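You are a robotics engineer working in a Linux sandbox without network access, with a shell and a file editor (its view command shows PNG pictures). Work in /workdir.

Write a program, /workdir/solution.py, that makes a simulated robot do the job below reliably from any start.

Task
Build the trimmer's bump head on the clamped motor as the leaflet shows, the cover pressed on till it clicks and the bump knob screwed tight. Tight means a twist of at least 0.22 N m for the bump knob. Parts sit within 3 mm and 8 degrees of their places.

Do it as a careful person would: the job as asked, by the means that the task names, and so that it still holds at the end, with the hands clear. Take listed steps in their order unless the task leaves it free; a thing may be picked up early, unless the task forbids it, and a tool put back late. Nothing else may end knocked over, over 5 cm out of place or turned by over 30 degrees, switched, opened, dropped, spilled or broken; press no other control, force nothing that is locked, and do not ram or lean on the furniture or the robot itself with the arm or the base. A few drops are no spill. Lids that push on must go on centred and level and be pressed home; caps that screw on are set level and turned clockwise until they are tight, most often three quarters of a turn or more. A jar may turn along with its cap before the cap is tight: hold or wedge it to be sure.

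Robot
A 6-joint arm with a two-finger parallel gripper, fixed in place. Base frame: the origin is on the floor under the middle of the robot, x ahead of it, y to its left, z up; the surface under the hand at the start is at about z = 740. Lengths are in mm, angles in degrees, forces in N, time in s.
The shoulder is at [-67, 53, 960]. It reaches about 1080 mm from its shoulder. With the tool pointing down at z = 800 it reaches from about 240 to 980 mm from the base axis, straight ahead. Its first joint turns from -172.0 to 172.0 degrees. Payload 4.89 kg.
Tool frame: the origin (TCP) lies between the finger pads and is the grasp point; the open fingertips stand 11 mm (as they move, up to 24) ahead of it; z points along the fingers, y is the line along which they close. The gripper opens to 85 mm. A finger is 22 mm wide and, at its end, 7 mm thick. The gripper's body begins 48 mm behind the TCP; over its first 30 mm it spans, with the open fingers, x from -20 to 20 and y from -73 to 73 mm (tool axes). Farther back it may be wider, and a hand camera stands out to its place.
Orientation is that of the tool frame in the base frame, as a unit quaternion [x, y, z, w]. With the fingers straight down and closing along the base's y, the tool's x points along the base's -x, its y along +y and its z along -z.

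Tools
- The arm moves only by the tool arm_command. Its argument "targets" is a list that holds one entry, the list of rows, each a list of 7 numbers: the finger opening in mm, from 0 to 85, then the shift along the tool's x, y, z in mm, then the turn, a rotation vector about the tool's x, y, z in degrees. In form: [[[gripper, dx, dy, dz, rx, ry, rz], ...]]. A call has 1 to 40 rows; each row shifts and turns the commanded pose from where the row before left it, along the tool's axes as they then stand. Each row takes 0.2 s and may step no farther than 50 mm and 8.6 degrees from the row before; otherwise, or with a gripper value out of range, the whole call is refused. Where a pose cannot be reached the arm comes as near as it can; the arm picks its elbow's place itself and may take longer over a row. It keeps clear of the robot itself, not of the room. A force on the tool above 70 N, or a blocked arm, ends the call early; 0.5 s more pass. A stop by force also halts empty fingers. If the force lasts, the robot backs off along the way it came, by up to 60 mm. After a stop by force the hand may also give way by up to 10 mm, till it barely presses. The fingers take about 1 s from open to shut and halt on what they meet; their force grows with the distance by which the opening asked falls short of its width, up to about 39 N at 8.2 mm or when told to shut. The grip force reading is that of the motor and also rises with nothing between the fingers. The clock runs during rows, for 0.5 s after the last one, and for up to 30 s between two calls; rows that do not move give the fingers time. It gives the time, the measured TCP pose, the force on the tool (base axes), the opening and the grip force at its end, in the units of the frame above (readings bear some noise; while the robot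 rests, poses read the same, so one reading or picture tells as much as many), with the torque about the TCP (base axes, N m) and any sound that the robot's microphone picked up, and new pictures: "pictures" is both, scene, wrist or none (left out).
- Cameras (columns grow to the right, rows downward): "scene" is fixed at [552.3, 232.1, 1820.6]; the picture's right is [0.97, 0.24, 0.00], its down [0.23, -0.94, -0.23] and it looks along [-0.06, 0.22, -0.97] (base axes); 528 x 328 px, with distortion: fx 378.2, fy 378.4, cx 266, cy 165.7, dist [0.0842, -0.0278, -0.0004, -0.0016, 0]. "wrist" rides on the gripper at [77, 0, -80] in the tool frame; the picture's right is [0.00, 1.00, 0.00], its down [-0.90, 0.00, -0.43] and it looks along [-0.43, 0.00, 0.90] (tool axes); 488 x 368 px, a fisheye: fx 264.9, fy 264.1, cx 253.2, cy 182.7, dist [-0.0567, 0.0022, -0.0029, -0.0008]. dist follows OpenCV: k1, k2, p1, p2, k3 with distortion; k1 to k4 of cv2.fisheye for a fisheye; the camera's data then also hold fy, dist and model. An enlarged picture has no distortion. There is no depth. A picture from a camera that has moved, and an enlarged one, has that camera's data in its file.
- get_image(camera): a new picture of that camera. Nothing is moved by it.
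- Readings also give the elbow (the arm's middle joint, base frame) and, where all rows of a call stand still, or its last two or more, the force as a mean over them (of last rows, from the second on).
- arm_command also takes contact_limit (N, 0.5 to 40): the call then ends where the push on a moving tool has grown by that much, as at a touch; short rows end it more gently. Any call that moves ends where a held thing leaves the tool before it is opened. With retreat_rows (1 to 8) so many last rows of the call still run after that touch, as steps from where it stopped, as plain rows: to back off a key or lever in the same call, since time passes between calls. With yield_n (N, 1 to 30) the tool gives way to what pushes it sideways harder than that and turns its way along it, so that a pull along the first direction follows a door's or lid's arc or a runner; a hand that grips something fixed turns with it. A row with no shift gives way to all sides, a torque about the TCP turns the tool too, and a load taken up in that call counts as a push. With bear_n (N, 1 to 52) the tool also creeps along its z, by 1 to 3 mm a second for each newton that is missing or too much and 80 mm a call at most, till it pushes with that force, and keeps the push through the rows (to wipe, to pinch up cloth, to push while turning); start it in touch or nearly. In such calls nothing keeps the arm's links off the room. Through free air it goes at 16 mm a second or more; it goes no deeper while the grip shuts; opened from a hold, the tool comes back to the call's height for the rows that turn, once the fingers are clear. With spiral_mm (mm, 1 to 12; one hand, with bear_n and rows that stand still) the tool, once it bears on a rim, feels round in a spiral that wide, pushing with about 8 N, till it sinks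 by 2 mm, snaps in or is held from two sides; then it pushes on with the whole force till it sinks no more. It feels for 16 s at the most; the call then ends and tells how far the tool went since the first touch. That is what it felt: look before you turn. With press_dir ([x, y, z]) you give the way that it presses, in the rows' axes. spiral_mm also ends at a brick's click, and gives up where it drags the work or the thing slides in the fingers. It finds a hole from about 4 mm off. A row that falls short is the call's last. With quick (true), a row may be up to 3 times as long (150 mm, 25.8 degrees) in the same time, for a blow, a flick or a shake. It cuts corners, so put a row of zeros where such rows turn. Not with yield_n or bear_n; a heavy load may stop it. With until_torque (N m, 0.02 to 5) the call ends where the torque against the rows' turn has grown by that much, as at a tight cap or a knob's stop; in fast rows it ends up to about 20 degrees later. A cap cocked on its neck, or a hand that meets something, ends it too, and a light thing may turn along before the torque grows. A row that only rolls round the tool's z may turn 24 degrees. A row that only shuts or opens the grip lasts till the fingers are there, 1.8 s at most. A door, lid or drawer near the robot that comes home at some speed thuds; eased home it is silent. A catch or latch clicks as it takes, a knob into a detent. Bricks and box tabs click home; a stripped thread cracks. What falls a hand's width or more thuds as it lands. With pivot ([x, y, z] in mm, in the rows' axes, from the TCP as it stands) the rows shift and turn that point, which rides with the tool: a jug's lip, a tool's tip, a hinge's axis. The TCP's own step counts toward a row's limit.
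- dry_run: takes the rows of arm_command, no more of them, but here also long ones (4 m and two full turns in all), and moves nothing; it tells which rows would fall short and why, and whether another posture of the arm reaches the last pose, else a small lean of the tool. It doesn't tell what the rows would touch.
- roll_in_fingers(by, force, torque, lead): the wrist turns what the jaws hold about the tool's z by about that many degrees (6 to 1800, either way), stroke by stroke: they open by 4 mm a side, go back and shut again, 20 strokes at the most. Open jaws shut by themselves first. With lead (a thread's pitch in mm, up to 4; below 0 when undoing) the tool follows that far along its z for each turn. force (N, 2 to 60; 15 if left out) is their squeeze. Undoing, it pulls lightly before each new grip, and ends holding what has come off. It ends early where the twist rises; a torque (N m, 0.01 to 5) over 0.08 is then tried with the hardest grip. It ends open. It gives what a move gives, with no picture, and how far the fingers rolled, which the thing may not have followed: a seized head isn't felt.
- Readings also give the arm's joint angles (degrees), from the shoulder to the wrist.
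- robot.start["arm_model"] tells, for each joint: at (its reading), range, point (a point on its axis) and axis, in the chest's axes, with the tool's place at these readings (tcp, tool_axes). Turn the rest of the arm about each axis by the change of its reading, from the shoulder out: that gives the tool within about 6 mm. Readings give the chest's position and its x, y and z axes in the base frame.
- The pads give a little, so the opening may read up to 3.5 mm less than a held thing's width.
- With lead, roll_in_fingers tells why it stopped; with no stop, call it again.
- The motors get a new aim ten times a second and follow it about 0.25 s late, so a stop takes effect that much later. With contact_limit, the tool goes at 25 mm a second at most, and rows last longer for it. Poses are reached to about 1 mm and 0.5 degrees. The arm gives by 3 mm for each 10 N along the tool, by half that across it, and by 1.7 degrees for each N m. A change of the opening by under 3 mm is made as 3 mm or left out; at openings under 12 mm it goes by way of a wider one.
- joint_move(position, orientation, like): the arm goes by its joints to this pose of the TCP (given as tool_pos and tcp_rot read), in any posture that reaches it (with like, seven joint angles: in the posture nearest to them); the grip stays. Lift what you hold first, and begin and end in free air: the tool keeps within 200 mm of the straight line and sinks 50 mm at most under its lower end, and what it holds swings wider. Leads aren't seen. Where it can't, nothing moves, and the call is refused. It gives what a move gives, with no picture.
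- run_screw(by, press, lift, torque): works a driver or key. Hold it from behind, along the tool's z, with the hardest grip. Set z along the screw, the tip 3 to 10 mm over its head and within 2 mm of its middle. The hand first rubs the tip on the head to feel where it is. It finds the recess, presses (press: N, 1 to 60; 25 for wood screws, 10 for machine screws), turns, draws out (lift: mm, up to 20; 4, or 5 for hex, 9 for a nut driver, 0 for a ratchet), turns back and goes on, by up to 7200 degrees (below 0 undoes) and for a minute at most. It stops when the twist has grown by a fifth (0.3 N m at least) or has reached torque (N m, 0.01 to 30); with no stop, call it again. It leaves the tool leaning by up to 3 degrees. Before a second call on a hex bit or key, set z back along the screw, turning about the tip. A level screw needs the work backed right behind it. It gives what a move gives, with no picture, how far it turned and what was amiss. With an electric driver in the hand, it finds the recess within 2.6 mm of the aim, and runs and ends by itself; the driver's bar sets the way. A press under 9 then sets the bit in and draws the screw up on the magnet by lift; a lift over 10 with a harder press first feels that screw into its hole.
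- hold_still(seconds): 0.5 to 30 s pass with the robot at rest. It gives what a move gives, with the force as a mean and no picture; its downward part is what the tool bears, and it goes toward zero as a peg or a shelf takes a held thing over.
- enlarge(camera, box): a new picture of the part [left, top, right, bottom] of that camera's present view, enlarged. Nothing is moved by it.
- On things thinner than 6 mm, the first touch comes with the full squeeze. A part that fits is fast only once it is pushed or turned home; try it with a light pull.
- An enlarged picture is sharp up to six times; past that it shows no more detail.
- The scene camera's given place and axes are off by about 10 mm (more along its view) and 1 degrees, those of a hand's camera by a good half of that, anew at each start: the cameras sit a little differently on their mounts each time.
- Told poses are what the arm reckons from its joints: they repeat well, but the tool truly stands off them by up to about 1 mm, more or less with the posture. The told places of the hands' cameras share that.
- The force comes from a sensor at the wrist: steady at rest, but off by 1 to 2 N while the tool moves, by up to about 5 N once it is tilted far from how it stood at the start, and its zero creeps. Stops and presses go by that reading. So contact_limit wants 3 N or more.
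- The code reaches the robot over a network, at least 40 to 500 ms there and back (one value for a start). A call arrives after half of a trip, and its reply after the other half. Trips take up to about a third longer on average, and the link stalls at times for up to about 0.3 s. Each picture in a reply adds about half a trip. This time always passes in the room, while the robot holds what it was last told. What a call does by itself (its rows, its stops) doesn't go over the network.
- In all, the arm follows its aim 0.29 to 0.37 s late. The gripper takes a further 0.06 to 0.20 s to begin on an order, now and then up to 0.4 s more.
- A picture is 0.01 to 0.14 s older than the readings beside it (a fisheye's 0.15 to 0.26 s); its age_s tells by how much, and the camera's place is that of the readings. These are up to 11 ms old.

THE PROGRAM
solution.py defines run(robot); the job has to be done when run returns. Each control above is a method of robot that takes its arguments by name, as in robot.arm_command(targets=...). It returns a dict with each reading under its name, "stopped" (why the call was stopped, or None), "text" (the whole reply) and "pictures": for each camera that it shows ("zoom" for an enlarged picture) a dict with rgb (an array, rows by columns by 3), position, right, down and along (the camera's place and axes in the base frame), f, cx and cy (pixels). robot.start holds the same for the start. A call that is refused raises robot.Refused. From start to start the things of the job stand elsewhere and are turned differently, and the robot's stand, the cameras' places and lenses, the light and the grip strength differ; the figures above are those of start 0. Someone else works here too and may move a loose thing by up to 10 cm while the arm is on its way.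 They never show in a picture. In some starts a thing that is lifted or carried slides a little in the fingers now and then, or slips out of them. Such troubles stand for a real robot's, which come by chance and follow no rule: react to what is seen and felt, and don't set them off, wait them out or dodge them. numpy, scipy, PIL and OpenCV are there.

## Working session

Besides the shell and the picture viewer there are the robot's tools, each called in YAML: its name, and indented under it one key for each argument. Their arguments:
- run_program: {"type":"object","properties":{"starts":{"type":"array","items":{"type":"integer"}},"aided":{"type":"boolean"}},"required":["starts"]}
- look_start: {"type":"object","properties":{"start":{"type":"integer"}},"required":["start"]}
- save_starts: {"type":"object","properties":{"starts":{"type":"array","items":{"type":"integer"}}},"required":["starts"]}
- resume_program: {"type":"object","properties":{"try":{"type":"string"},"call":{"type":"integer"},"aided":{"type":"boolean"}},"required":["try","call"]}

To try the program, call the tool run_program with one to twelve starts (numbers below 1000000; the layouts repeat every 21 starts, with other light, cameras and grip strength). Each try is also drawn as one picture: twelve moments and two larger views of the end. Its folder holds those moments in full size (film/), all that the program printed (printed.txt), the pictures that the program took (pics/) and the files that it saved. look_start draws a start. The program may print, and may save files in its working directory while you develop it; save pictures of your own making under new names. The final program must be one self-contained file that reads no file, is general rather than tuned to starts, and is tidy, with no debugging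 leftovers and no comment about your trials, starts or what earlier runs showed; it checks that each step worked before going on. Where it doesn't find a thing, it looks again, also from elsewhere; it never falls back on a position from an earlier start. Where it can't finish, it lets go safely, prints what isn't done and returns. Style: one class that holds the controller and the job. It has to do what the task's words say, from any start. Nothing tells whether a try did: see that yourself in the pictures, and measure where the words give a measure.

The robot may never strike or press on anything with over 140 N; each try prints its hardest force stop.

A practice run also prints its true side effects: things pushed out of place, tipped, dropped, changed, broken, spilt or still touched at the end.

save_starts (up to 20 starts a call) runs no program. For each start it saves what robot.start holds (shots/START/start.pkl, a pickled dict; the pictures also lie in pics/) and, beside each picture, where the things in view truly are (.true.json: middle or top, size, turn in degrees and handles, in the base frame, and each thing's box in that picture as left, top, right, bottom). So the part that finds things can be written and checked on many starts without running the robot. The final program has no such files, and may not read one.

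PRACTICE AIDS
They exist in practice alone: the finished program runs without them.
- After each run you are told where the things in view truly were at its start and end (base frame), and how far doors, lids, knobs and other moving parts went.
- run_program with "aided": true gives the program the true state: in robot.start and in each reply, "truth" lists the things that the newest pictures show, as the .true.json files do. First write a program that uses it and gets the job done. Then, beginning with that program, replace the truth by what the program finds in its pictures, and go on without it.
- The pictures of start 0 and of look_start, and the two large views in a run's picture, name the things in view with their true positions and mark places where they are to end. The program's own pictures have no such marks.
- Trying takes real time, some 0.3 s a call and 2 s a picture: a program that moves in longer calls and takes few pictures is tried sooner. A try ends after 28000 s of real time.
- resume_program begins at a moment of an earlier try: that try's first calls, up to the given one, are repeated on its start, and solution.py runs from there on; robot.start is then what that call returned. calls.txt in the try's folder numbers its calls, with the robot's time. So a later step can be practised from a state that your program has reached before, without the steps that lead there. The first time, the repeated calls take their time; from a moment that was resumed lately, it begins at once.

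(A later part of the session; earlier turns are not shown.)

```bash
cd /workdir; sed -n 1,420p dev/job.py
```

```text
"""Builds the trimmer's bump head on the clamped motor.

Lengths are in mm and angles in degrees. Poses are 4 x 4 matrices in the base frame. A part's own frame has its
origin in the middle of its underside; the motor's lies on the table under the shaft, with y along the pole.
"""
from contextlib import suppress
from itertools import product

import cv2
import numpy as np
from scipy.spatial import cKDTree
from scipy.spatial.distance import cdist
from scipy.spatial.transform import Rotation

TABLE = 740.0
SHAFT_TIP = 117.0
TALLEST_PART, BOX_HEIGHT = 46.0, 80.0
TRAVEL = TABLE + SHAFT_TIP + 40.0
FINGER_REACH = ([0, 15, 25, 35, 45, 55, 70, 85], [24.3, 24.3, 24.0, 23.0, 21.8, 20.2, 16.3, 11.0])
WRIST_BACK, WRIST_LINK, WRIST_SIDE, WRIST_RADIUS, ARM_REACH = 242.0, 100.0, 134.0, 62.0, 806.0
ELBOW_ROOM = 510.0
KNOB_PITCH, KNOB_SNUG, KNOB_TIGHT = 1.25, 0.33, 0.45
# the merit that a match needs where the part should be, upright on the open table, and to end the search for a better one
EXPECTED, ON_TABLE, CERTAIN = 0.75, 1.05, 1.5

# tips: height of the fingertips on the part; width: opening that holds it; wide: opening on the way to it;
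# tint: the way in which its red, green and blue differ from the table's; stray: merit needed where it may have fallen
PARTS = dict(
    cover=dict(radius=52.6, height=19.0, tips=9.5, width=49.0, wide=62.0, tint=(1, 1, 1), stray=1.25),
    housing=dict(radius=47.5, height=36.0, tips=23.0, width=5.2, wide=20.0, tint=(-1, -1, 0), stray=1.25),
    spool=dict(radius=38.0, height=46.0, tips=27.0, width=36.8, wide=52.0, tint=(-1, -1, 0), stray=1.25),
    knob=dict(radius=23.0, height=25.0, tips=4.0, width=45.8, wide=58.0, tint=(1, -1, 0), stray=1.0),
    eyelet=dict(radius=10.5, height=16.5, tips=7.0, width=12.0, wide=24.0, tint=(0, 0, 0), stray=1.3),
    collar=dict(radius=12.0, height=8.0, tips=1.5, width=23.9, wide=36.0, tint=(0, 1, -1), stray=1.25),
    spring=dict(radius=9.6, height=21.5, tips=8.0, width=19.6, wide=32.0, tint=(0, -1, 1), stray=0.9),
)
# the height on a part, and the width, at which it is taken when it has fallen over
FALLEN = dict(spool=(11.0, 75.5), knob=(9.0, 45.8), eyelet=(10.0, 12.0), collar=(4.5, 23.9), spring=(12.0, 19.6))
# the leaflet's order, with each part's place in the motor's frame
STEPS = [('housing', (0, 0, 50)), ('eyelet', (45.3, 0, 61)), ('eyelet', (-45.3, 0, 61)), ('spring', (0, 0, 59)),
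         ('collar', (0, 0, 81)), ('spool', (0, 0, 55)), ('cover', (0, 0, 80)), ('knob', (0, 0, 101))]


class BumpHeadBuilder:
    def __init__(self, robot):
        self.robot = robot
        self.state = start = robot.start
        self.opening = 85.0
        self.shapes = self.make_shapes()
        self.fisheye = start['pictures']['wrist']
        self.lens = self.inv(self.tool) @ self.camera_frame(self.fisheye)
        self.mounts = dict(wrist=np.eye(4), scene=np.eye(4))
        self.shoulder = np.add(start['chest position'], start['arm_model']['point'][0])
        self.table = TABLE
        self.motor = self.leaflet = self.clutter = self.held = None
        self.loose, self.built, self.trail, self.vain = [], [], [], []

    # ---------------------------------------------------------------- frames

    inv = staticmethod(np.linalg.inv)

    @staticmethod
    def frame(pos=(0, 0, 0), turn=(0, 0, 0)):
        T = np.eye(4)
        T[:3, :3] = Rotation.from_rotvec(np.radians(np.array(turn, float))).as_matrix()
        T[:3, 3] = pos
        return T

    @staticmethod
    def apply(T, points):
        return np.asarray(points, float) @ T[:3, :3].T + T[:3, 3]

    @staticmethod
    def turn_of(T):
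        return np.degrees(Rotation.from_matrix(T[:3, :3]).as_rotvec())

    @staticmethod
    def wrap(angle, period=360.0):
        return (angle + period / 2) % period - period / 2

    @staticmethod
    def apart(A, B):
        return float(np.hypot(*(A - B)[:2, 3]))

    @staticmethod
    def tilt_of(axis):
        """The rotation vector that takes straight up to this axis."""
        side = np.hypot(axis[0], axis[1])
        return np.degrees(np.arctan2(side, axis[2])) * np.array([-axis[1], axis[0], 0]) / (side + 1e-12)

    def yaw_of(self, T):
        return np.degrees(np.arctan2(T[1, 0], T[0, 0]))

    def bearing(self, point):
        return np.degrees(np.arctan2(point[1] - self.shoulder[1], point[0] - self.shoulder[0]))

    def upright(self, point, heading):
        return self.frame(point, (0, 0, heading)) @ self.frame(turn=(0, 180, 0))

    def raised(self, T, height):
        return self.frame((0, 0, height)) @ T

    def along(self, T, way, height):
        return self.frame(way * height / way[2]) @ T

    def middle(self, kind, pose):
        return self.apply(pose, (0, 0, PARTS[kind]['height'] / 2))

    def hull(self, kind, pose):
        return self.apply(pose, self.shapes[kind]['hull'])

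    def resting(self, kind, place, pose):
        """The pose moved so that the part, turned as it is, lies with its middle over the place."""
        return self.frame(np.subtract(place, (*self.middle(kind, pose)[:2], self.hull(kind, pose)[:, 2].min()))) @ pose

    def turned(self, kind, pose, turns):
        """The pose turned about the plumb line through the part's middle, as far as that shows."""
        if not self.shapes[kind]['period'] and abs(pose[2, 2]) > 0.98:
            return [pose]
        middle = self.middle(kind, pose)
        return [self.frame(middle, (0, 0, turn)) @ self.frame(-middle) @ pose for turn in turns]

    def alike(self, kind, pose):
        """The poses in which the part looks and fits just as in this one."""
        return [pose @ self.frame(turn=(0, 0, turn)) for turn in range(0, 360, self.shapes[kind]['period'] or 10)]

    def twist(self, T):
        """How far a tool pose is turned about its own axis from facing away from the robot."""
        level = self.frame(turn=-self.tilt_of(-T[:3, 2])) @ T
        return self.wrap(self.yaw_of(level) + 180 - self.bearing(T[:3, 3]))

    @property
    def tool(self):
        T = self.frame(self.state['tool_pos'])
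        T[:3, :3] = Rotation.from_quat(self.state['tcp_rot']).as_matrix()
        return T

    # ---------------------------------------------------------------- shapes

    @staticmethod
    def arc(radius, z, count, start=0.0, stop=360.0):
        t = np.radians(start + (stop - start) * (np.arange(count) + 0.5) / count)
        return np.c_[radius * np.cos(t), radius * np.sin(t), 0 * t + z, -np.sin(t), np.cos(t), 0 * t]

    @staticmethod
    def line(a, b, count):
        a, b = np.array(a, float), np.array(b, float)
        share = (np.arange(count)[:, None] + 1) / (count + 1)
        return np.c_[a + share * (b - a), np.tile((b - a) / np.linalg.norm(b - a), (count, 1))]

    def make_shapes(self):
        """Edge points with their tangents, and solids (tubes and boxes), of everything that is looked for."""
        arc, line = self.arc, self.line

        def mirrored(*edges):
            return np.vstack([np.vstack(edges) * np.tile((x, y, 1), 2) for x in (1, -1) for y in (1, -1)])

        def rectangle(x, y, z, count):
            return mirrored(line((0, y, z), (x, y, z), count), line((x, 0, z), (x, y, z), count))

        def ribs(radius, z):
            t = np.radians(np.arange(0, 361, 7.5))
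            r = radius - 1.55 * np.abs(np.sin(6 * t))
            corners = np.c_[r * np.cos(t), r * np.sin(t), 0 * t + z]
            return np.vstack([line(a, b, 1) for a, b in zip(corners, corners[1:])])

        def shape(top, lower=(), rough=(), under=(), limbs=(), tubes=(), boxes=(), period=0):
            hull = [arc(tube[1], z, 36)[:, :3] for tube in tubes for z in tube[2:]]
            hull += [[(x, y, z) for x in box[:2] for y in box[2:4] for z in box[4:]] for box in boxes]
            return dict(outline=np.vstack([*top, *rough]), edges=np.vstack([*top, *lower]), under=under,
                        hull=np.vstack(hull), limbs=limbs, tubes=tubes, boxes=boxes, period=period)

        slant = np.tan(np.radians(30))
        return dict(
            motor=shape([rectangle(69.7, 49.6, 4.1, 18)],
                        [rectangle(7, 5.25, 57.2, 3), arc(4.97, 95.1, 20), arc(3.96, 115.3, 24), arc(2.96, 117, 20)],
                        rough=[arc(38, 24, 60, 115, 425)] + [line((x, 45, 28), (x, 150, 28), 30) for x in (-13, 13)],
                        limbs=[(4.97, 60, 94, 14), (3.92, 97, 114, 8)],
                        tubes=[(-1, 37, 0, 43), (-1, 30, 0, 49), (-1, 4.97, 0, 95.1), (-1, 3.92, 0, 115.3), (-1, 2.96, 0, 117)],
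                        boxes=[(-69.7, 69.7, -49.6, 49.6, 0, 4.1), (-7, 7, -5.25, 5.25, 0, 57.2), (-14, 14, 0, 150, 12, 42),
                               (-24, 24, 110, 142, 0, 32)], period=360),
            leaflet=shape([line((-210, 0, 1), (210, 0, 1), 60)]
                          + [line((x, z * slant - 12, z), (x, z * slant + 12, z), 5) for x in (-210, 210) for z in (20, 55, 90, 125)],
                          boxes=[(-212, 212, z * slant - 2, 195, 0, z + 10) for z in range(0, 260, 10)], period=360),
            housing=shape([mirrored(arc(47.5, 36, 16, 19, 90), arc(44, 36, 16, 19, 90),
                                    line((43.6, 6.2, 36), (47, 6.2, 36), 3), line((47, 6.2, 36), (47, 13, 36), 4)),
                           arc(12.5, 9, 28), rectangle(7.45, 5.7, 9, 4)],
                          [arc(47.5, 0, 48), mirrored(*[line((x, 6.2, 12), (x, 6.2, 36), 6) for x in (43.6, 47)])],
                          tubes=[(-1, 47.5, 0, 3), (-1, 12.5, 0, 9), (44, 47.5, 0, 36)], period=180),
            eyelet=shape([mirrored(line((6, 0, 16.5), (6, 8.5, 16.5), 7), line((2.5, 8.5, 16.5), (6, 8.5, 16.5), 4),
                                   line((2.5, 5.4, 16.5), (2.5, 8.5, 16.5), 3), line((0, 5.4, 16.5), (2.5, 5.4, 16.5), 2))],
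                         [mirrored(line((6, 8.5, 0), (6, 8.5, 16.5), 8), line((2.5, 8.5, 0), (2.5, 8.5, 16.5), 8),
                                   line((6, 0, 0), (6, 8.5, 0), 3), line((2.5, 8.5, 0), (6, 8.5, 0), 3))],
                         boxes=[(-6, -2.5, -8.5, 8.5, 0, 16.5), (2.5, 6, -8.5, 8.5, 0, 16.5), (-3, 3, -5.4, 5.4, 0, 16.5)],
                         period=180),
            spring=shape([arc(9.6, 21.1, 40), arc(8.2, 21.1, 40)], [arc(9.6, 0.4, 40)], under=[arc(9.6, z, 24) for z in (5, 9, 13, 17)],
                         limbs=[(9.6, 1, 21, 8)], tubes=[(8.2, 9.6, 0, 21.1)]),
            collar=shape([arc(12, 8, 48), arc(5.5, 8, 32)], [arc(12, 0, 48), arc(5.5, 0, 32)], limbs=[(12, 0, 8, 4)],
                         tubes=[(5.5, 12, 0, 8)]),
            spool=shape([arc(38, 24, 72), arc(19, 45, 40), arc(5.5, 46, 24)], [arc(38, 0, 60), arc(19, 24.1, 40)],
                        under=[arc(13.5, 0, 32), arc(38, 12, 48)], limbs=[(19, 24, 45, 6), (38, 0, 24, 6)],
                        tubes=[(5.5, 38, 0, 24), (5.5, 19, 0, 45)]),
            cover=shape([arc(52.6, 6.6, 72), arc(24, 19, 48), arc(20.4, 19, 48)], [arc(52.6, 0.4, 72), arc(24, 8.2, 48)],
                        tubes=[(48.5, 52.6, 0, 6.6), (20.4, 52.6, 5, 6.6), (20.4, 24, 5, 19)]),
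            knob=shape([arc(20.1, 21.4, 72)], [ribs(24, 2)], under=[arc(21, 0, 48), arc(4.5, 0, 16), ribs(24, 15)],
                       limbs=[(23.8, 2, 15, 3)], tubes=[(-1, 20, 0, 21.4), (-1, 22.35, 0, 15)], period=30),
        )

    @staticmethod
    def reach(gap):
        """How far the fingertips stand ahead of the TCP."""
        return float(np.interp(gap, *FINGER_REACH))

    def fingers(self, gap):
        tip, inner = self.reach(gap), gap / 2
        boxes = [(-12, 12, inner, inner + 8.5, tip - 40, tip + 0.5), (-14, 14, inner + 2, inner + 35, -60, tip - 30)]
        return dict(tubes=(), boxes=boxes + [(a, b, -d, -c, e, f) for a, b, c, d, e, f in boxes])

    def hand_points(self, gap):
        """Points on the fingers, the gripper's body and its camera, in the tool's frame."""
        tip, inner = self.reach(gap), gap / 2
        slabs = [(-x, x, side * inner, side * (inner + y), tip - back) for side in (-1, 1)
                 for back, x, y in ((0, 11, 7), (18, 11, 8), (34, 11, 15), (42, 14, 25), (50, 20, 31))]
        slabs += [(-20, 20, -54 - inner / 2.2, 54 + inner / 2.2, -48), (-20, 20, -61 - inner / 3.5, 61 + inner / 3.5, -62),
                  (-38, 38, -45, 45, -76), (55, 100, -25, 25, -66), (40, 110, -25, 25, -90), (-48, 48, -48, 48, -150)]
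        return np.array([(x, y, z) for x0, x1, y0, y1, z in slabs for pitch in [4 if z > -10 else 9]
                         for x in np.linspace(x0, x1, int((x1 - x0) / pitch) + 2)
                         for y in np.linspace(y0, y1, int(abs(y1 - y0) / pitch) + 2)])

    # ---------------------------------------------------------------- room and reach

    def things(self):
        fixed = [(kind, pose) for kind, pose in (('motor', self.motor), ('leaflet', self.leaflet)) if pose is not None]
        return fixed + [(part['kind'], part['pose']) for part in self.built + self.loose]

    def head(self):
        return [('motor', self.motor)] + [(part['kind'], part['pose']) for part in self.built]

    def room(self, points):
        """The distance of each point from the nearest known thing; only the housing counts as hollow."""
        room = np.full(len(points), 200.0)
        for kind, pose in self.things():
            x, y, z = self.apply(self.inv(pose), points).T
            r = np.hypot(x, y)
            for inner, outer, _, top in self.shapes[kind]['tubes']:
                room = np.minimum(room, np.max([inner - r if inner > 30 else -z, r - outer, z - top, -z], axis=0))
            for x0, x1, y0, y1, _, top in self.shapes[kind]['boxes']:
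                room = np.minimum(room, np.max([x0 - x, x - x1, y0 - y, y - y1, z - top, -z], axis=0))
        if self.clutter is not None:
            beside = self.clutter.query(points[:, :2], distance_upper_bound=200)[0] - 8
            room = np.minimum(room, np.maximum(beside, points[:, 2] - TABLE - BOX_HEIGHT))
        return room

    def wrist(self, T):
        """The wrist's three joints for a tool pose, and how far the arm has to stretch to the first of them."""
        last = T[:3, 3] - WRIST_BACK * T[:3, 2]
        angle = np.radians(self.bearing(last)) - np.arcsin(min(1.0, WRIST_SIDE / np.hypot(*(last - self.shoulder)[:2])))
        side = np.array([-np.sin(angle), np.cos(angle), 0])
        link = np.cross(T[:3, 2], side)
        middle = last - WRIST_LINK * link / np.linalg.norm(link)
        first = middle - WRIST_SIDE * side
        return np.array([first, middle, last]), np.linalg.norm(first - self.shoulder)

    def reachable(self, T, hand):
        """Whether the arm can take this pose and rise from it, with hand and wrist off the table."""
        joints, stretch = self.wrist(T)
        stretch = max(stretch, self.wrist(self.raised(T, max(0.0, TRAVEL - T[2, 3])))[1])
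        if stretch > ARM_REACH or joints[:, 2].min() < TABLE + WRIST_RADIUS + 12 or abs(self.twist(T)) > 140:
            return False
        return bool((self.apply(T, hand)[:, 2] > self.table + np.where(hand[:, 2] > 0, 0.5, 7.0)).all())

    def clearance(self, T, hand):
        room = self.room(np.vstack([self.wrist(T)[0], self.apply(T, hand)]))
        return min(room[:3].min() - WRIST_RADIUS, room[3:].min())

    # ---------------------------------------------------------------- motion

    def send(self, rows, **options):
        rows = [[self.opening] + [float(v) for v in row] for row in rows]
        for first in range(0, len(rows), 40):
            self.state = self.robot.arm_command(targets=[rows[first:first + 40]], **options)
            if self.held and not self.holding():
                self.trail.append((self.tool @ self.held['in_hand'])[:3, 3])
                self.held = None
                raise InterruptedError('the part slipped out of the fingers')
            if self.state['stopped']:
                break
        return self.state['stopped']

    def path(self, start, goal, step=40.0):
        """Poses on the direct way, kept off the robot's body and turning so that the last joint stays in its range."""
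        ends = np.array([start[:3, 3], goal[:3, 3]]) - self.shoulder
        nearest = min(ELBOW_ROOM, *np.hypot(ends[:, 0], ends[:, 1]))

        def points(count):
            line = np.linspace(*ends, count + 1)
            line[:, :2] *= np.maximum(1, nearest / np.hypot(line[:, :1], line[:, 1:2]))
            return self.shoulder + line

        tilts = [self.tilt_of(-T[:3, 2]) for T in (start, goal)]
        heading = self.bearing(start[:3, 3]) + self.twist(start)
        spin = self.twist(goal) - self.twist(start) + self.wrap(self.bearing(goal[:3, 3]) - self.bearing(start[:3, 3]))
        length = 40 * np.linalg.norm(np.diff(points(40), axis=0), axis=1).max()
        count = int(max(length / step, (abs(spin) + np.linalg.norm(tilts[1] - tilts[0])) / 8.2)) + 1
        return [self.frame(point, tilts[0] + share * (tilts[1] - tilts[0])) @ self.upright((0, 0, 0), heading + share * spin)
                for point, share in zip(points(count), np.linspace(0, 1, count + 1))]

    def follow(self, path, **options):
        steps = [self.inv(a) @ b for a, b in zip(path, path[1:])]
        return self.send([[*s[:3, 3], *self.turn_of(s)] for s in steps], **options)

    def move(self, goal, step=40.0, **options):
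        return self.follow(self.path(self.tool, goal, step), **options)

    def lift(self, height, step=40.0, **options):
        return self.move(self.raised(self.tool, height), step, **options)

    def route(self, goal):
        """Poses up from here and over everything that stands between here and the goal; loads go slowly and low."""
        points, step = self.hand_points(self.state['finger_gap']), 40.0
        if self.held:
            points, step = np.vstack([points, self.hull(self.held['kind'], self.held['in_hand'])]), 20.0
        path, heights = self.path(self.tool, goal, step), []
        for T in path:
            T = self.raised(T, TABLE + TALLEST_PART + 10 - self.apply(T, points)[:, 2].min() if self.held else TRAVEL - T[2, 3])
            rise = next((rise for rise in range(0, 250, 10) if self.clearance(self.raised(T, rise), points) > 12), 250)
            heights.append(T[2, 3] + rise)
        heights[0], heights[-1] = max(heights[0], self.tool[2, 3]), max(heights[-1], goal[2, 3])
        rows = np.arange(len(path))
        heights = np.max(heights - 20.0 * np.abs(rows - rows[:, None]), axis=1)
        path = [self.raised(T, height - T[2, 3]) for T, height in zip(path, heights)]
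        return self.path(self.tool, path[0], step) + path

    def travel(self, goal, **options):
        if self.apart(self.tool, goal) > 25 or np.linalg.norm(self.turn_of(self.inv(self.tool) @ goal)) > 20:
            self.follow(self.route(goal))
        for _ in range(3):
            if np.linalg.norm((self.tool - goal)[:3, 3]) < 1.5 and np.linalg.norm(self.turn_of(self.inv(self.tool) @ goal)) < 1:
                return
            if self.move(goal, 25.0, **options):
                break
        if np.linalg.norm((self.tool - goal)[:3, 3]) > 5:
            raise InterruptedError('the arm did not get where it was sent')

    def settle(self, goal):
        """Homes in on the goal; the small hops carry the joints through their dead band."""
        for attempt in range(7):
            self.move(self.raised(goal, 1.2 * (attempt % 2)))
            if self.apart(self.tool, goal) < 0.25 + 0.03 * attempt:
                break

    def jaws(self, opening):
        if opening != self.opening:
            self.opening = float(opening)
            self.send([[0] * 6])
        return self.state['finger_gap']

    # ---------------------------------------------------------------- pictures

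    @staticmethod
    def camera_frame(picture):
        T = np.eye(4)
        T[:3, :3] = Rotation.from_matrix(np.array([picture['right'], picture['down'], picture['along']]).T).as_matrix()
        T[:3, 3] = picture['position']
        return T

    def make_view(self, picture, camera):
        return dict(image=cv2.GaussianBlur(np.asarray(picture['rgb'], np.float32), (0, 0), 0.7), camera=camera,
                    told=self.camera_frame(picture), f=picture['f'], centre=np.array([picture['cx'], picture['cy']]),
                    tool=self.tool, gap=self.state['finger_gap'])

    def camera(self, view):
        return view['told'] @ self.mounts[view['camera']]

    def project(self, view, points):
        q = self.apply(self.inv(self.camera(view)), points)
        return view['centre'] + view['f'] * q[..., :2] / np.maximum(q[..., 2:], 1.0)

    def in_picture(self, view, points):
        pixels = self.project(view, points)
        return ((pixels > 4) & (pixels < np.array(view['image'].shape[1::-1]) - 5)).all(axis=-1)

    def close_up(self, point, radius):
        """An enlarged picture from the hand's camera that holds a ball of this radius round the point."""
        lens = self.fisheye
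        q = self.apply(self.inv(self.tool @ self.lens @ self.mounts['wrist']), point)
        angle = np.arctan2(np.hypot(*q[:2]), q[2])
        out = lens['f'] * angle * (1 + lens['dist'][0] * angle ** 2)
        pixel = (lens['cx'], lens['cy']) + out * q[:2] / (np.hypot(*q[:2]) + 1e-9)
        half = np.clip(lens['f'] * np.arctan(radius / np.linalg.norm(q)), 40, 180)
        pixel = np.clip(pixel, half, np.array(lens['rgb'].shape[1::-1]) - half)
        box = [int(round(v)) for v in (*(pixel - half), *(pixel + half))]
        return self.make_view(self.robot.enlarge(camera='wrist', box=box)['pictures']['zoom'], 'wrist')

    def overview(self, zoom=4):
        """The scene camera's whole view, pieced together from enlarged tiles."""
        scene = self.robot.start['pictures']['scene']
        height, width = scene['rgb'].shape[:2]
        whole = dict(scene, f=zoom * scene['f'], cx=zoom * scene['cx'], cy=zoom * scene['cy'],
                     rgb=np.zeros((zoom * height, zoom * width, 3), np.uint8))
        wide, high = 1.06 * width / zoom, 1.06 * height / zoom
        for left in np.linspace(0, width - wide, zoom):
            for top in np.linspace(0, height - high, zoom):
                box = [int(round(v)) for v in (left, top, left + wide, top + high)]
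                tile = self.robot.enlarge(camera='scene', box=box)['pictures']['zoom']
                scale = whole['f'] / tile['f']
                warp = np.array([[scale, 0, whole['cx'] - scale * tile['cx']], [0, scale, whole['cy'] - scale * tile['cy']]])
                cv2.warpAffine(np.asarray(tile['rgb'], np.uint8), warp, (zoom * width, zoom * height), whole['rgb'],
                               borderMode=cv2.BORDER_TRANSPARENT)
        return self.make_view(whole, 'scene')

    def look_pose(self, point, twist, distance, lean=0.0):
        T = self.upright((0, 0, 0), self.bearing(point) + twist) @ self.frame(turn=(0, lean, 0))
        T[:3, 3] = np.asarray(point) - self.apply(T @ self.lens, (0, 0, distance))
        return T

    def face(self, point, distance, twist=0.0):
        """Points the hand's camera at the point, from the first pose near the wanted one that the arm can safely take."""
        hand = self.hand_points(85)
        for turn in (0, 40, -40, 90, -90):
```

```bash
cd /workdir; sed -n 420,800p dev/job.py
```

```text
        for turn in (0, 40, -40, 90, -90):
            for lean in (0, -15, -30, 15):
                goal = self.look_pose(point, twist + turn, distance, lean)
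                if self.reachable(goal, hand) and self.clearance(goal, hand) > 12:
                    self.travel(goal)
                    self.jaws(85)
                    return True
        return False

    def plan_view(self, view, centre, half, pixel, z):
        """The picture redrawn as a map of the level plane at z, and the offsets of its rows and columns."""
        steps = np.arange(-round(half / pixel), round(half / pixel) + 1) * pixel
        x, y = np.meshgrid(centre[0] + steps, centre[1] + steps)
        grid = self.project(view, np.stack([x, y, 0 * x + z], axis=2))
        middle = len(steps) // 2
        shrink = np.linalg.norm(grid[middle, middle + 1] - grid[middle, middle])
        image = cv2.GaussianBlur(view['image'], (0, 0), np.clip(0.45 * shrink, 0.3, 8))
        return self.sample(image, grid), steps

    def table_map(self, view, centre, half):
        """A grid of points on the table, how their colours differ from the wood's, and by how many deviations."""
        plan, steps = self.plan_view(view, centre, half, 2.5, TABLE)
        x, y = np.meshgrid(steps, steps)
        points = np.stack([centre[0] + x, centre[1] + y, 0 * x + TABLE], axis=2)
        seen = self.in_picture(view, points) & (np.hypot(x, y) < half)
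        terms = np.stack([(x / half) ** i * (y / half) ** j for i in range(4) for j in range(4 - i)], axis=2)
        colour = np.log(plan + 8)
        cast = np.ptp(colour - np.median(colour[seen], axis=0), axis=2)
        wood = seen & (cast <= np.median(cast[seen]))
        for _ in range(7):
            odd = colour - terms @ np.linalg.lstsq(terms[wood][::5], colour[wood][::5], rcond=None)[0]
            strange = np.sqrt((odd @ self.inv(np.cov(odd[wood].T) + 1.5e-4 * np.eye(3)) * odd).sum(axis=2))
            wood = seen & (strange < 3)
        return points, odd, strange * seen

    # ---------------------------------------------------------------- finding and measuring

    @staticmethod
    def edge_field(image, grain):
        """The edges' direction at each pixel as cosine and sine of twice their normal's angle; zero where there is none."""
        gx, gy = (cv2.Sobel(np.sqrt(image + 4), -1, *d) / 8 for d in ((1, 0), (0, 1)))
        c, s, energy = (cv2.GaussianBlur(v.sum(axis=2), (0, 0), 0.8) for v in (gx * gx - gy * gy, 2 * gx * gy, gx * gx + gy * gy))
        return c / (energy + grain), s / (energy + grain)

    def search(self, view, kind, centre, half, count=1, yaws=None):
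        """The upright poses near the centre at which the picture's edges run most like the thing's outline."""
        edges = self.shapes[kind]['outline']
        radius = np.hypot(edges[:, 0], edges[:, 1]).max()
        pixel = np.clip(radius / 20, 0.5, 2.5)
        size = int(radius / pixel) + 2
        levels = []
        for z in np.unique(edges[:, 2]):
            plan, steps = self.plan_view(view, centre, half + size * pixel, pixel, centre[2] + z)
            levels.append((edges[edges[:, 2] == z], *self.edge_field(plan, 0.12)))
        if yaws is None:
            yaws = np.arange(0, self.shapes[kind]['period'] or 1, 6.0 if radius > 30 else 10.0)
        best, turn = np.full(plan.shape[:2], -1, np.float32), np.zeros(plan.shape[:2], np.float32)
        for yaw in yaws:
            score, R = 0, self.frame(turn=(0, 0, yaw))
            for level, c, s in levels:
                cells = np.round(self.apply(R, level[:, :3]) / pixel).astype(int) + size
                tx, ty, _ = self.apply(R, level[:, 3:]).T
                for field, weights in ((c, ty * ty - tx * tx), (s, -2 * tx * ty)):
                    kernel = np.zeros((2 * size + 1,) * 2, np.float32)
                    np.add.at(kernel, (cells[:, 1], cells[:, 0]), weights / len(edges))
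                    score = score + cv2.filter2D(field, -1, kernel)
            turn[score > best] = yaw
            best = np.maximum(best, score)
        inner = slice(size, -size)
        best, turn, steps = best[inner, inner].copy(), turn[inner, inner], steps[inner]
        found = []
        for _ in range(count):
            row, column = np.unravel_index(best.argmax(), best.shape)
            pose = self.frame((centre[0] + steps[column], centre[1] + steps[row], centre[2]), (0, 0, turn[row, column]))
            found.append((float(best[row, column]), pose))
            cv2.circle(best, (int(column), int(row)), int(0.4 * size), -1, -1)
        return found

    @staticmethod
    def hidden(shape, points, eye):
        rays = eye - points
        rays /= np.linalg.norm(rays, axis=1, keepdims=True)
        along = np.r_[np.arange(0.6, 10, 0.8), np.arange(10, 120, 1.6)]
        x, y, z = np.moveaxis(points[:, None] + rays[:, None] * along[:, None], 2, 0)
        r, skin = np.hypot(x, y), 0.12
        hit = np.zeros(r.shape, bool)
        for r0, r1, z0, z1 in shape['tubes']:
            hit |= (r > r0 + skin) & (r < r1 - skin) & (z > z0 + skin) & (z < z1 - skin)
        for x0, x1, y0, y1, z0, z1 in shape['boxes']:
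            hit |= (x > x0 + skin) & (x < x1 - skin) & (y > y0 + skin) & (y < y1 - skin) & (z > z0 + skin) & (z < z1 - skin)
        return hit.any(axis=1)

    def own_edges(self, view, kind, pose):
        """The edge points that the thing turns towards the camera."""
        shape, eye = self.shapes[kind], self.apply(self.inv(pose), self.camera(view)[:3, 3])
        edges = [shape['edges'], *(shape['under'] if pose[2, 2] < 0.7 else ())]
        for radius, low, high, count in shape['limbs']:
            for side in (-1, 1):
                angle = np.arctan2(eye[1], eye[0]) + side * np.arccos(min(1.0, radius / (np.hypot(*eye[:2]) + 1e-9)))
                foot = radius * np.cos(angle), radius * np.sin(angle)
                edges.append(self.line((*foot, low), (*foot, high), count))
        edges = np.vstack(edges)
        return edges[~self.hidden(shape, edges[:, :3], eye)]

    def in_sight(self, view, points, others):
        """Which points are in the picture, hidden neither by the other things nor by the fingers."""
        seen, eye = self.in_picture(view, points), self.camera(view)[:3, 3]
        blockers = [(self.shapes[name], T, points) for name, T in others]
        if view['camera'] == 'wrist':
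            nearer = eye + (points - eye) * np.minimum(1, 150 / np.linalg.norm(points - eye, axis=1, keepdims=True))
            blockers.append((self.fingers(view['gap']), view['tool'], nearer))
        for body, T, starts in blockers:
            into = self.inv(T)
            seen[seen] = ~self.hidden(body, self.apply(into, starts[seen]), self.apply(into, eye))
        return seen

    def seen_edges(self, view, kind, pose, others=()):
        edges = self.own_edges(view, kind, pose)
        return edges[self.in_sight(view, self.apply(pose, edges[:, :3]), others)]

    def weighed_edges(self, view, kind, pose, others):
        """The edge points in sight and the share of each in the outline; the shares add up to less than 1 if much is hidden."""
        edges = self.own_edges(view, kind, pose)
        points = self.apply(pose, edges[:, :3])
        pixels, seen = self.project(view, points), self.in_sight(view, points, others)
        shares = 1 / np.exp(-cdist(pixels, pixels, 'sqeuclidean') / (0.03 * pixels.var(axis=0).sum())).sum(axis=1)
        return edges[seen], shares[seen] / max(shares[seen].sum(), 0.55 * shares.sum())

    def trace(self, view, edges, pose):
        """The edge points' pixels, and the tangents and normals there."""
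        pixels = self.project(view, self.apply(pose, edges[:, :3]))
        tangent = self.project(view, self.apply(pose, edges[:, :3] + 0.1 * edges[:, 3:])) - pixels
        tangent /= np.linalg.norm(tangent, axis=1, keepdims=True) + 1e-9
        return pixels, tangent, tangent[:, ::-1] * (-1, 1)

    @staticmethod
    def sample(image, pixels):
        return cv2.remap(image, pixels.astype(np.float32), None, cv2.INTER_LINEAR, borderMode=cv2.BORDER_REPLICATE)

    def match_edges(self, view, edges, pose, span):
        """For each edge point, the clearest step in the picture within span pixels across the edge."""
        pixels, tangent, normal = self.trace(view, edges, pose)
        across = np.arange(-span - 2, span + 2.01, 0.5)
        profile = np.mean([self.sample(view['image'], (pixels + along * tangent)[:, None] + across[:, None] * normal[:, None])
                           for along in (-3, -1.5, 0, 1.5, 3)], axis=0)
        slope = np.linalg.norm(profile[:, 4:] - profile[:, :-4], axis=2) / 2
        left, middle, right, across = slope[:, :-2], slope[:, 1:-1], slope[:, 2:], across[3:-3]
        merit = np.sqrt(middle) * (middle >= left) * (middle > right) * np.exp(-(across / span) ** 2)
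        best = np.arange(len(merit)), merit.argmax(axis=1)
        a, b, c = left[best], middle[best], right[best]
        offset = across[best[1]] + 0.25 * np.clip((a - c) / np.minimum(a - 2 * b + c, -1e-6), -2, 2)
        return pixels + offset[:, None] * normal, normal, np.clip((b - 1) / 6, 0, 1) * (merit[best] > 0)

    def fit(self, views, kind, pose, spread, spans=(8, 5, 3, 2), others=(), axes=None, mount_spread=(0,) * 6):
        """Moves the pose till the thing's edges lie on the pictures' edges, and tells the share of them that do.

        spread is the doubt in the pose's shift and turn along the axes, mount_spread that in the camera's mount.
        """
        sigma = np.array([*spread, *mount_spread], float)
        free, camera = sigma > 0, views[0]['camera']
        mount, values = self.mounts[camera], np.zeros(free.sum())
        axes = pose if axes is None else axes

        def unpack(values):
            v = np.zeros(12)
            v[free] = values
            self.mounts[camera] = mount @ self.frame(v[6:9], v[9:])
            return axes @ self.frame(v[:3], v[3:6]) @ self.inv(axes) @ pose

        def misses(values):
            T = unpack(values)
            return np.concatenate([((self.project(view, self.apply(T, edges[:, :3])) - found) * normal).sum(axis=1)
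                                   for view, edges, found, normal, _ in matches])

        for span in spans:
            T = unpack(values)
            seen = [(view, self.seen_edges(view, kind, T, others)) for view in views]
            matches = [(view, edges, *self.match_edges(view, edges, T, span)) for view, edges in seen if len(edges) > 12]
            if not matches:
                return unpack(0 * values), 0.0
            weight, prior = np.concatenate([match[4] for match in matches]), 1 / sigma[free] ** 2
            for _ in range(4):
                miss = misses(values)
                slopes = np.array([misses(values + 0.01 * e) - miss for e in np.eye(len(values))]).T / 0.01
                w = weight / (max(0.5, span / 5) ** 2 + miss ** 2) / 4
                values = values - np.linalg.solve(slopes.T * w @ slopes + np.diag(prior), slopes.T @ (w * miss) + prior * values)
        quality = float(np.mean((weight > 0.1) * (np.abs(misses(values)) < 1.3)))
        return unpack(values), quality

    def merit(self, view, kind, pose, others):
        """Up to 1 for the picture's edges lying on the part's, and up to 1 more for their running the same way."""
        edges, shares = self.weighed_edges(view, kind, pose, others)
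        if len(edges) <= 12:
            return 0.0
        pixels, tangent, normal = self.trace(view, edges, pose)
        found, _, clear = self.match_edges(view, edges, pose, 2)

        def change(way, strip):
            grid = pixels[:, None] + np.linspace(-3, 3, 5)[:, None] * strip[:, None]
            step = self.sample(view['image'], grid + 1.5 * way[:, None]) - self.sample(view['image'], grid - 1.5 * way[:, None])
            return (step.mean(axis=1) ** 2).sum(axis=1)

        across, along = change(normal, tangent), 4 * change(tangent, normal / 2)
        lying = (clear > 0.1) * (np.linalg.norm(found - pixels, axis=1) < 1.3)
        return float(shares @ (lying + (across - along) / (across + along + 36)))

    def locate(self, view, kind, guesses, doubt, spread, axes=np.eye(4), tries=6):
        """The merit (0 to 2) and pose of the best match, with each guess slid by up to doubt along the axes."""
        others = self.head()
        screens = others if max(doubt) <= 10 else ()
        scale = view['f'] / np.linalg.norm(self.camera(view)[:3, 3] - guesses[0][:3, 3])
        step = max(1.5 / scale, max(doubt) / 24)
        shrink = 1 / (step * scale)
        field = np.dstack(self.edge_field(cv2.resize(view['image'], None, fx=shrink, fy=shrink, interpolation=cv2.INTER_AREA), 0.04))
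        grid = np.meshgrid(*[np.arange(-round(half / step), round(half / step) + 1) * step for half in doubt])
        shifts, peaks = np.reshape(grid, (3, -1)).T @ axes[:3, :3].T, []
        for pose in guesses:
            (edges, shares), middle = self.weighed_edges(view, kind, pose, screens), self.middle(kind, pose)
            if len(edges) > 30:
                pixels, _, normal = self.trace(view, edges, pose)
                moves = shrink * (self.project(view, middle + shifts) - self.project(view, middle))
                wanted = shares[:, None] * np.c_[normal[:, 0] ** 2 - normal[:, 1] ** 2, 2 * normal[:, 0] * normal[:, 1]]
                score = np.tensordot(self.sample(field, shrink * (pixels + 0.5) - 0.5 + moves[:, None]), wanted)
                for _ in range(3):
                    best = score.argmax()
                    peaks.append((score[best], self.frame(shifts[best]) @ pose))
                    score[np.linalg.norm(moves - moves[best], axis=1) < 3.5] = -1
        spans = [span for span in (18, 12, 8, 5, 3) if span < (2 * step + 0.4) * scale] + [2]
        best = 0.0, None
        for _, pose in sorted(peaks, key=lambda peak: -peak[0])[:tries]:
            about = self.frame(self.middle(kind, pose) - axes[:3, 3]) @ axes
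            pose = self.fit([view], kind, pose, spread, spans, others, about)[0]
            best = max(best, (self.merit(view, kind, pose, others), pose), key=lambda match: match[0])
        return best

    # ---------------------------------------------------------------- surveying the table

    def park(self, side):
        """Swings the arm out of the scene camera's view of the work."""
        eye = self.camera_frame(self.robot.start['pictures']['scene'])
        middle = eye[:3, 3] + eye[:3, 2] * (TABLE - eye[2, 3]) / eye[2, 2]
        away = 1 if self.wrap(self.bearing(middle) - self.bearing(eye[:3, 3])) > 0 else -1
        angle = self.bearing(middle) + 50 * away * side
        place = self.shoulder + self.apply(self.frame(turn=(0, 0, angle)), (ELBOW_ROOM, 0, 0))
        self.lift(max(1.0, TRAVEL - self.tool[2, 3]))
        self.move(self.upright((*place[:2], TABLE + 300), angle))
        return middle

    def find_motor(self):
        for side in (1, -1):
            middle = self.park(side)
            view = self.overview()
            score, pose = self.search(view, 'motor', middle, 450)[0]
            pose, quality = self.fit([view], 'motor', pose, (3, 3, 0, 0, 0, 4))
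            if score > 0.5:
                self.motor = pose
                return view
        raise RuntimeError('the motor was not found')

    def find_leaflet(self, view):
        yaws = self.yaw_of(self.motor) + np.arange(-45, 46, 1.5)
        score, pose = self.search(view, 'leaflet', self.apply(self.motor, (0, 250, 0)), 250, yaws=yaws)[0]
        self.leaflet = pose if score > 0.65 else None

    def calibrate(self):
        """Measures the motor's pose and the hand camera's true mount from views all round the motor."""
        self.jaws(85)
        hand, views = self.hand_points(85), []
        for twist, distance, lean in ((0, 260, -10), (30, 230, 0), (70, 230, 0), (115, 225, 0), (90, 260, -25),
                                      (0, 230, -25), (-60, 230, 0), (-115, 225, 0), (-90, 260, 20), (0, 190, 10)):
            goal = self.look_pose(self.apply(self.motor, (0, 0, 45)), twist, distance, lean)
            if not self.reachable(goal, hand) or self.clearance(goal, hand) < 12:
                continue
            self.travel(goal)
            view = self.close_up(self.apply(self.motor, (0, 0, 15)), 90 if views else 130)
            if not views:
                yaws = self.yaw_of(self.motor) + np.arange(-6, 7, 2)
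                self.motor = self.search(view, 'motor', self.motor[:3, 3], 60, yaws=yaws)[0][1]
            views.append(view)
            self.refine_motor(views, (16, 10, 6, 3))
            if len(views) > 1:
                views.append(self.close_up(self.apply(self.motor, (0, 0, 90)), 30))
        quality = self.refine_motor(views, (5, 3, 2, 2)) if len(views) > 6 else 0
        if quality < 0.6:
            raise RuntimeError('the motor could not be measured')
        self.table = self.motor[2, 3]

    def refine_motor(self, views, spans):
        self.motor[2, 3] = TABLE
        self.motor, quality = self.fit(views, 'motor', self.motor, (8, 8, 0.2, 0, 0, 2), spans,
                                       mount_spread=(5, 5, 5, 0.6, 0.6, 0.6))
        return quality

    def prepare(self):
        view = self.find_motor()
        self.find_leaflet(view)
        seen = self.motor.copy()
        self.calibrate()
        self.mounts['scene'] = self.inv(view['told']) @ self.motor @ self.inv(seen) @ view['told']
        self.fit([view], 'motor', self.motor, (0,) * 6, (5, 3, 2), mount_spread=(10, 10, 20, 0.5, 0.5, 1))
        self.find_leaflet(view)
        self.take_stock(view, self.motor[:3, 3], 500)
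        self.find_clutter(view)

    def missing(self, kind):
        return sum(name == kind for name, _ in STEPS) > sum(part['kind'] == kind for part in self.loose + self.built)

    def take_stock(self, view, centre, half):
        """Looks on the table round the centre for the parts whose places are not known."""
        centre = (*centre[:2], self.table)
        points, odd, strange = self.table_map(view, centre, half + 100)
        for kind, size in PARTS.items():
            def likely(pose):
                away = np.hypot(*np.moveaxis(points[..., :2] - pose[:2, 3], 2, 0)) - size['radius']
                body, ring = (away < 0) & (strange > 5), (away > 10) & (away < 22)
                if self.room(pose[None, :3, 3])[0] < 0.5 * size['radius'] or body.sum() <= 0.5 * (away < 0).sum():
                    return False
                if np.hypot(*(pose[:3, 3] - self.shoulder)[:2]) < ELBOW_ROOM - 70:
                    return False
                around = strange[ring][self.room(points[ring]) > 6]
                return np.sum((around > 0) & (around < 7)) > 0.6 * len(around) and np.median(odd[body], axis=0) @ size['tint'] >= 0

            for score, pose in self.search(view, kind, centre, half, 60) if self.missing(kind) else ():
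                if score > 0.2 and self.missing(kind) and likely(pose):
                    pose, quality = self.fit([view], kind, pose, (2, 2, 0, 0, 0, 4), (3, 2, 2))
                    self.note(kind, score + quality, pose, ON_TABLE)

    def note(self, kind, merit, pose, needed):
        """Lists a find; it has to be the clearer, the more often the hand has gone to that place in vain."""
        if merit and merit > needed + 0.15 * sum(np.linalg.norm(self.middle(kind, pose) - place) < 10 for place in self.vain):
            self.loose.append(dict(kind=kind, pose=pose))

    def patches(self, view, centre, half, contrast, margin):
        """The points of each patch that differs from the wood and is not seen through a known thing."""
        points, _, strange = self.table_map(view, centre, half)
        mask = cv2.morphologyEx(np.uint8(strange > contrast), cv2.MORPH_OPEN, np.ones((3, 3))) > 0
        mask[mask] = self.in_sight(view, points[mask], ())
        for z in (0, 10, 20, 35, 50, 70, 90, 110):
            rays = self.camera(view)[:3, 3] - points[mask]
            mask[mask] = self.room(points[mask] + z * rays / rays[:, 2:]) > margin
        count, labels = cv2.connectedComponents(np.uint8(mask))
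        return [points[labels == label] for label in range(1, count)]

    def find_clutter(self, view):
        """Maps the large things on the table that are no part of the job."""
        patches = [patch for patch in self.patches(view, self.motor[:3, 3], 650, 9, 15) if len(patch) > 1000]
        self.clutter = cKDTree(np.vstack(patches)[:, :2]) if patches else None

    def rests(self, kind):
        """The ways in which a part may come to rest: small ones lie flat, large ones may also lean on something."""
        tilts = (0, 90) if PARTS[kind]['radius'] < 15 else range(0, 181 if kind in FALLEN else 71, 10)
        spins = dict(eyelet=(0, 90), knob=(0, 15), housing=(0, 45, 90, 135)).get(kind, (0,))
        return [self.frame(turn=(0, tilt, 0)) @ self.frame(turn=(0, 0, spin)) for tilt in tilts for spin in spins if tilt or not spin]

    def examine(self, kind, place, doubt, heights=()):
        """Looks from where the hand is for a part that rests near the place, or has its middle at one of these heights."""
        size, best = PARTS[kind], (0.0, None)
        middle = (*place[:2], np.mean(heights) if len(heights) else place[2] + size['height'] / 2)
        view = self.close_up(middle, 1.3 * size['radius'] + doubt + 6 + 2 * len(heights))
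        for rest in self.rests(kind):
            pose = self.resting(kind, place, rest)
            poses = [self.raised(pose, height - self.middle(kind, pose)[2]) for height in heights] or [pose]
            guesses = [guess for pose in poses for guess in self.turned(kind, pose, range(0, 360, 10))]
            match = self.locate(view, kind, guesses, (doubt, doubt, 0), (2, 2, 1 + len(heights) / 2, 3, 3, 4), tries=5 + len(poses))
            best = max(best, match, key=lambda match: match[0])
            if best[0] > CERTAIN:
                break
        self.note(kind, *best, size['stray'])

    def scan(self, kind, place, twist=0.0):
        """Looks over the table round the place with the hand's camera."""
        place, size = (*place[:2], self.table), PARTS[kind]
        if not self.face(place, 310, twist):
            return
        view = self.close_up(place, 200)
        self.take_stock(view, place, 170)
        if not self.missing(kind):
            part = self.listed(kind)[-1]
            self.forget(part)
            self.examine(kind, part['pose'][:3, 3], 8 + size['radius'] / 4)
        patches = [patch for patch in self.patches(view, place, 260, 5, 4) if 0.1 < len(patch) / size['radius'] ** 2 < 4]
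```

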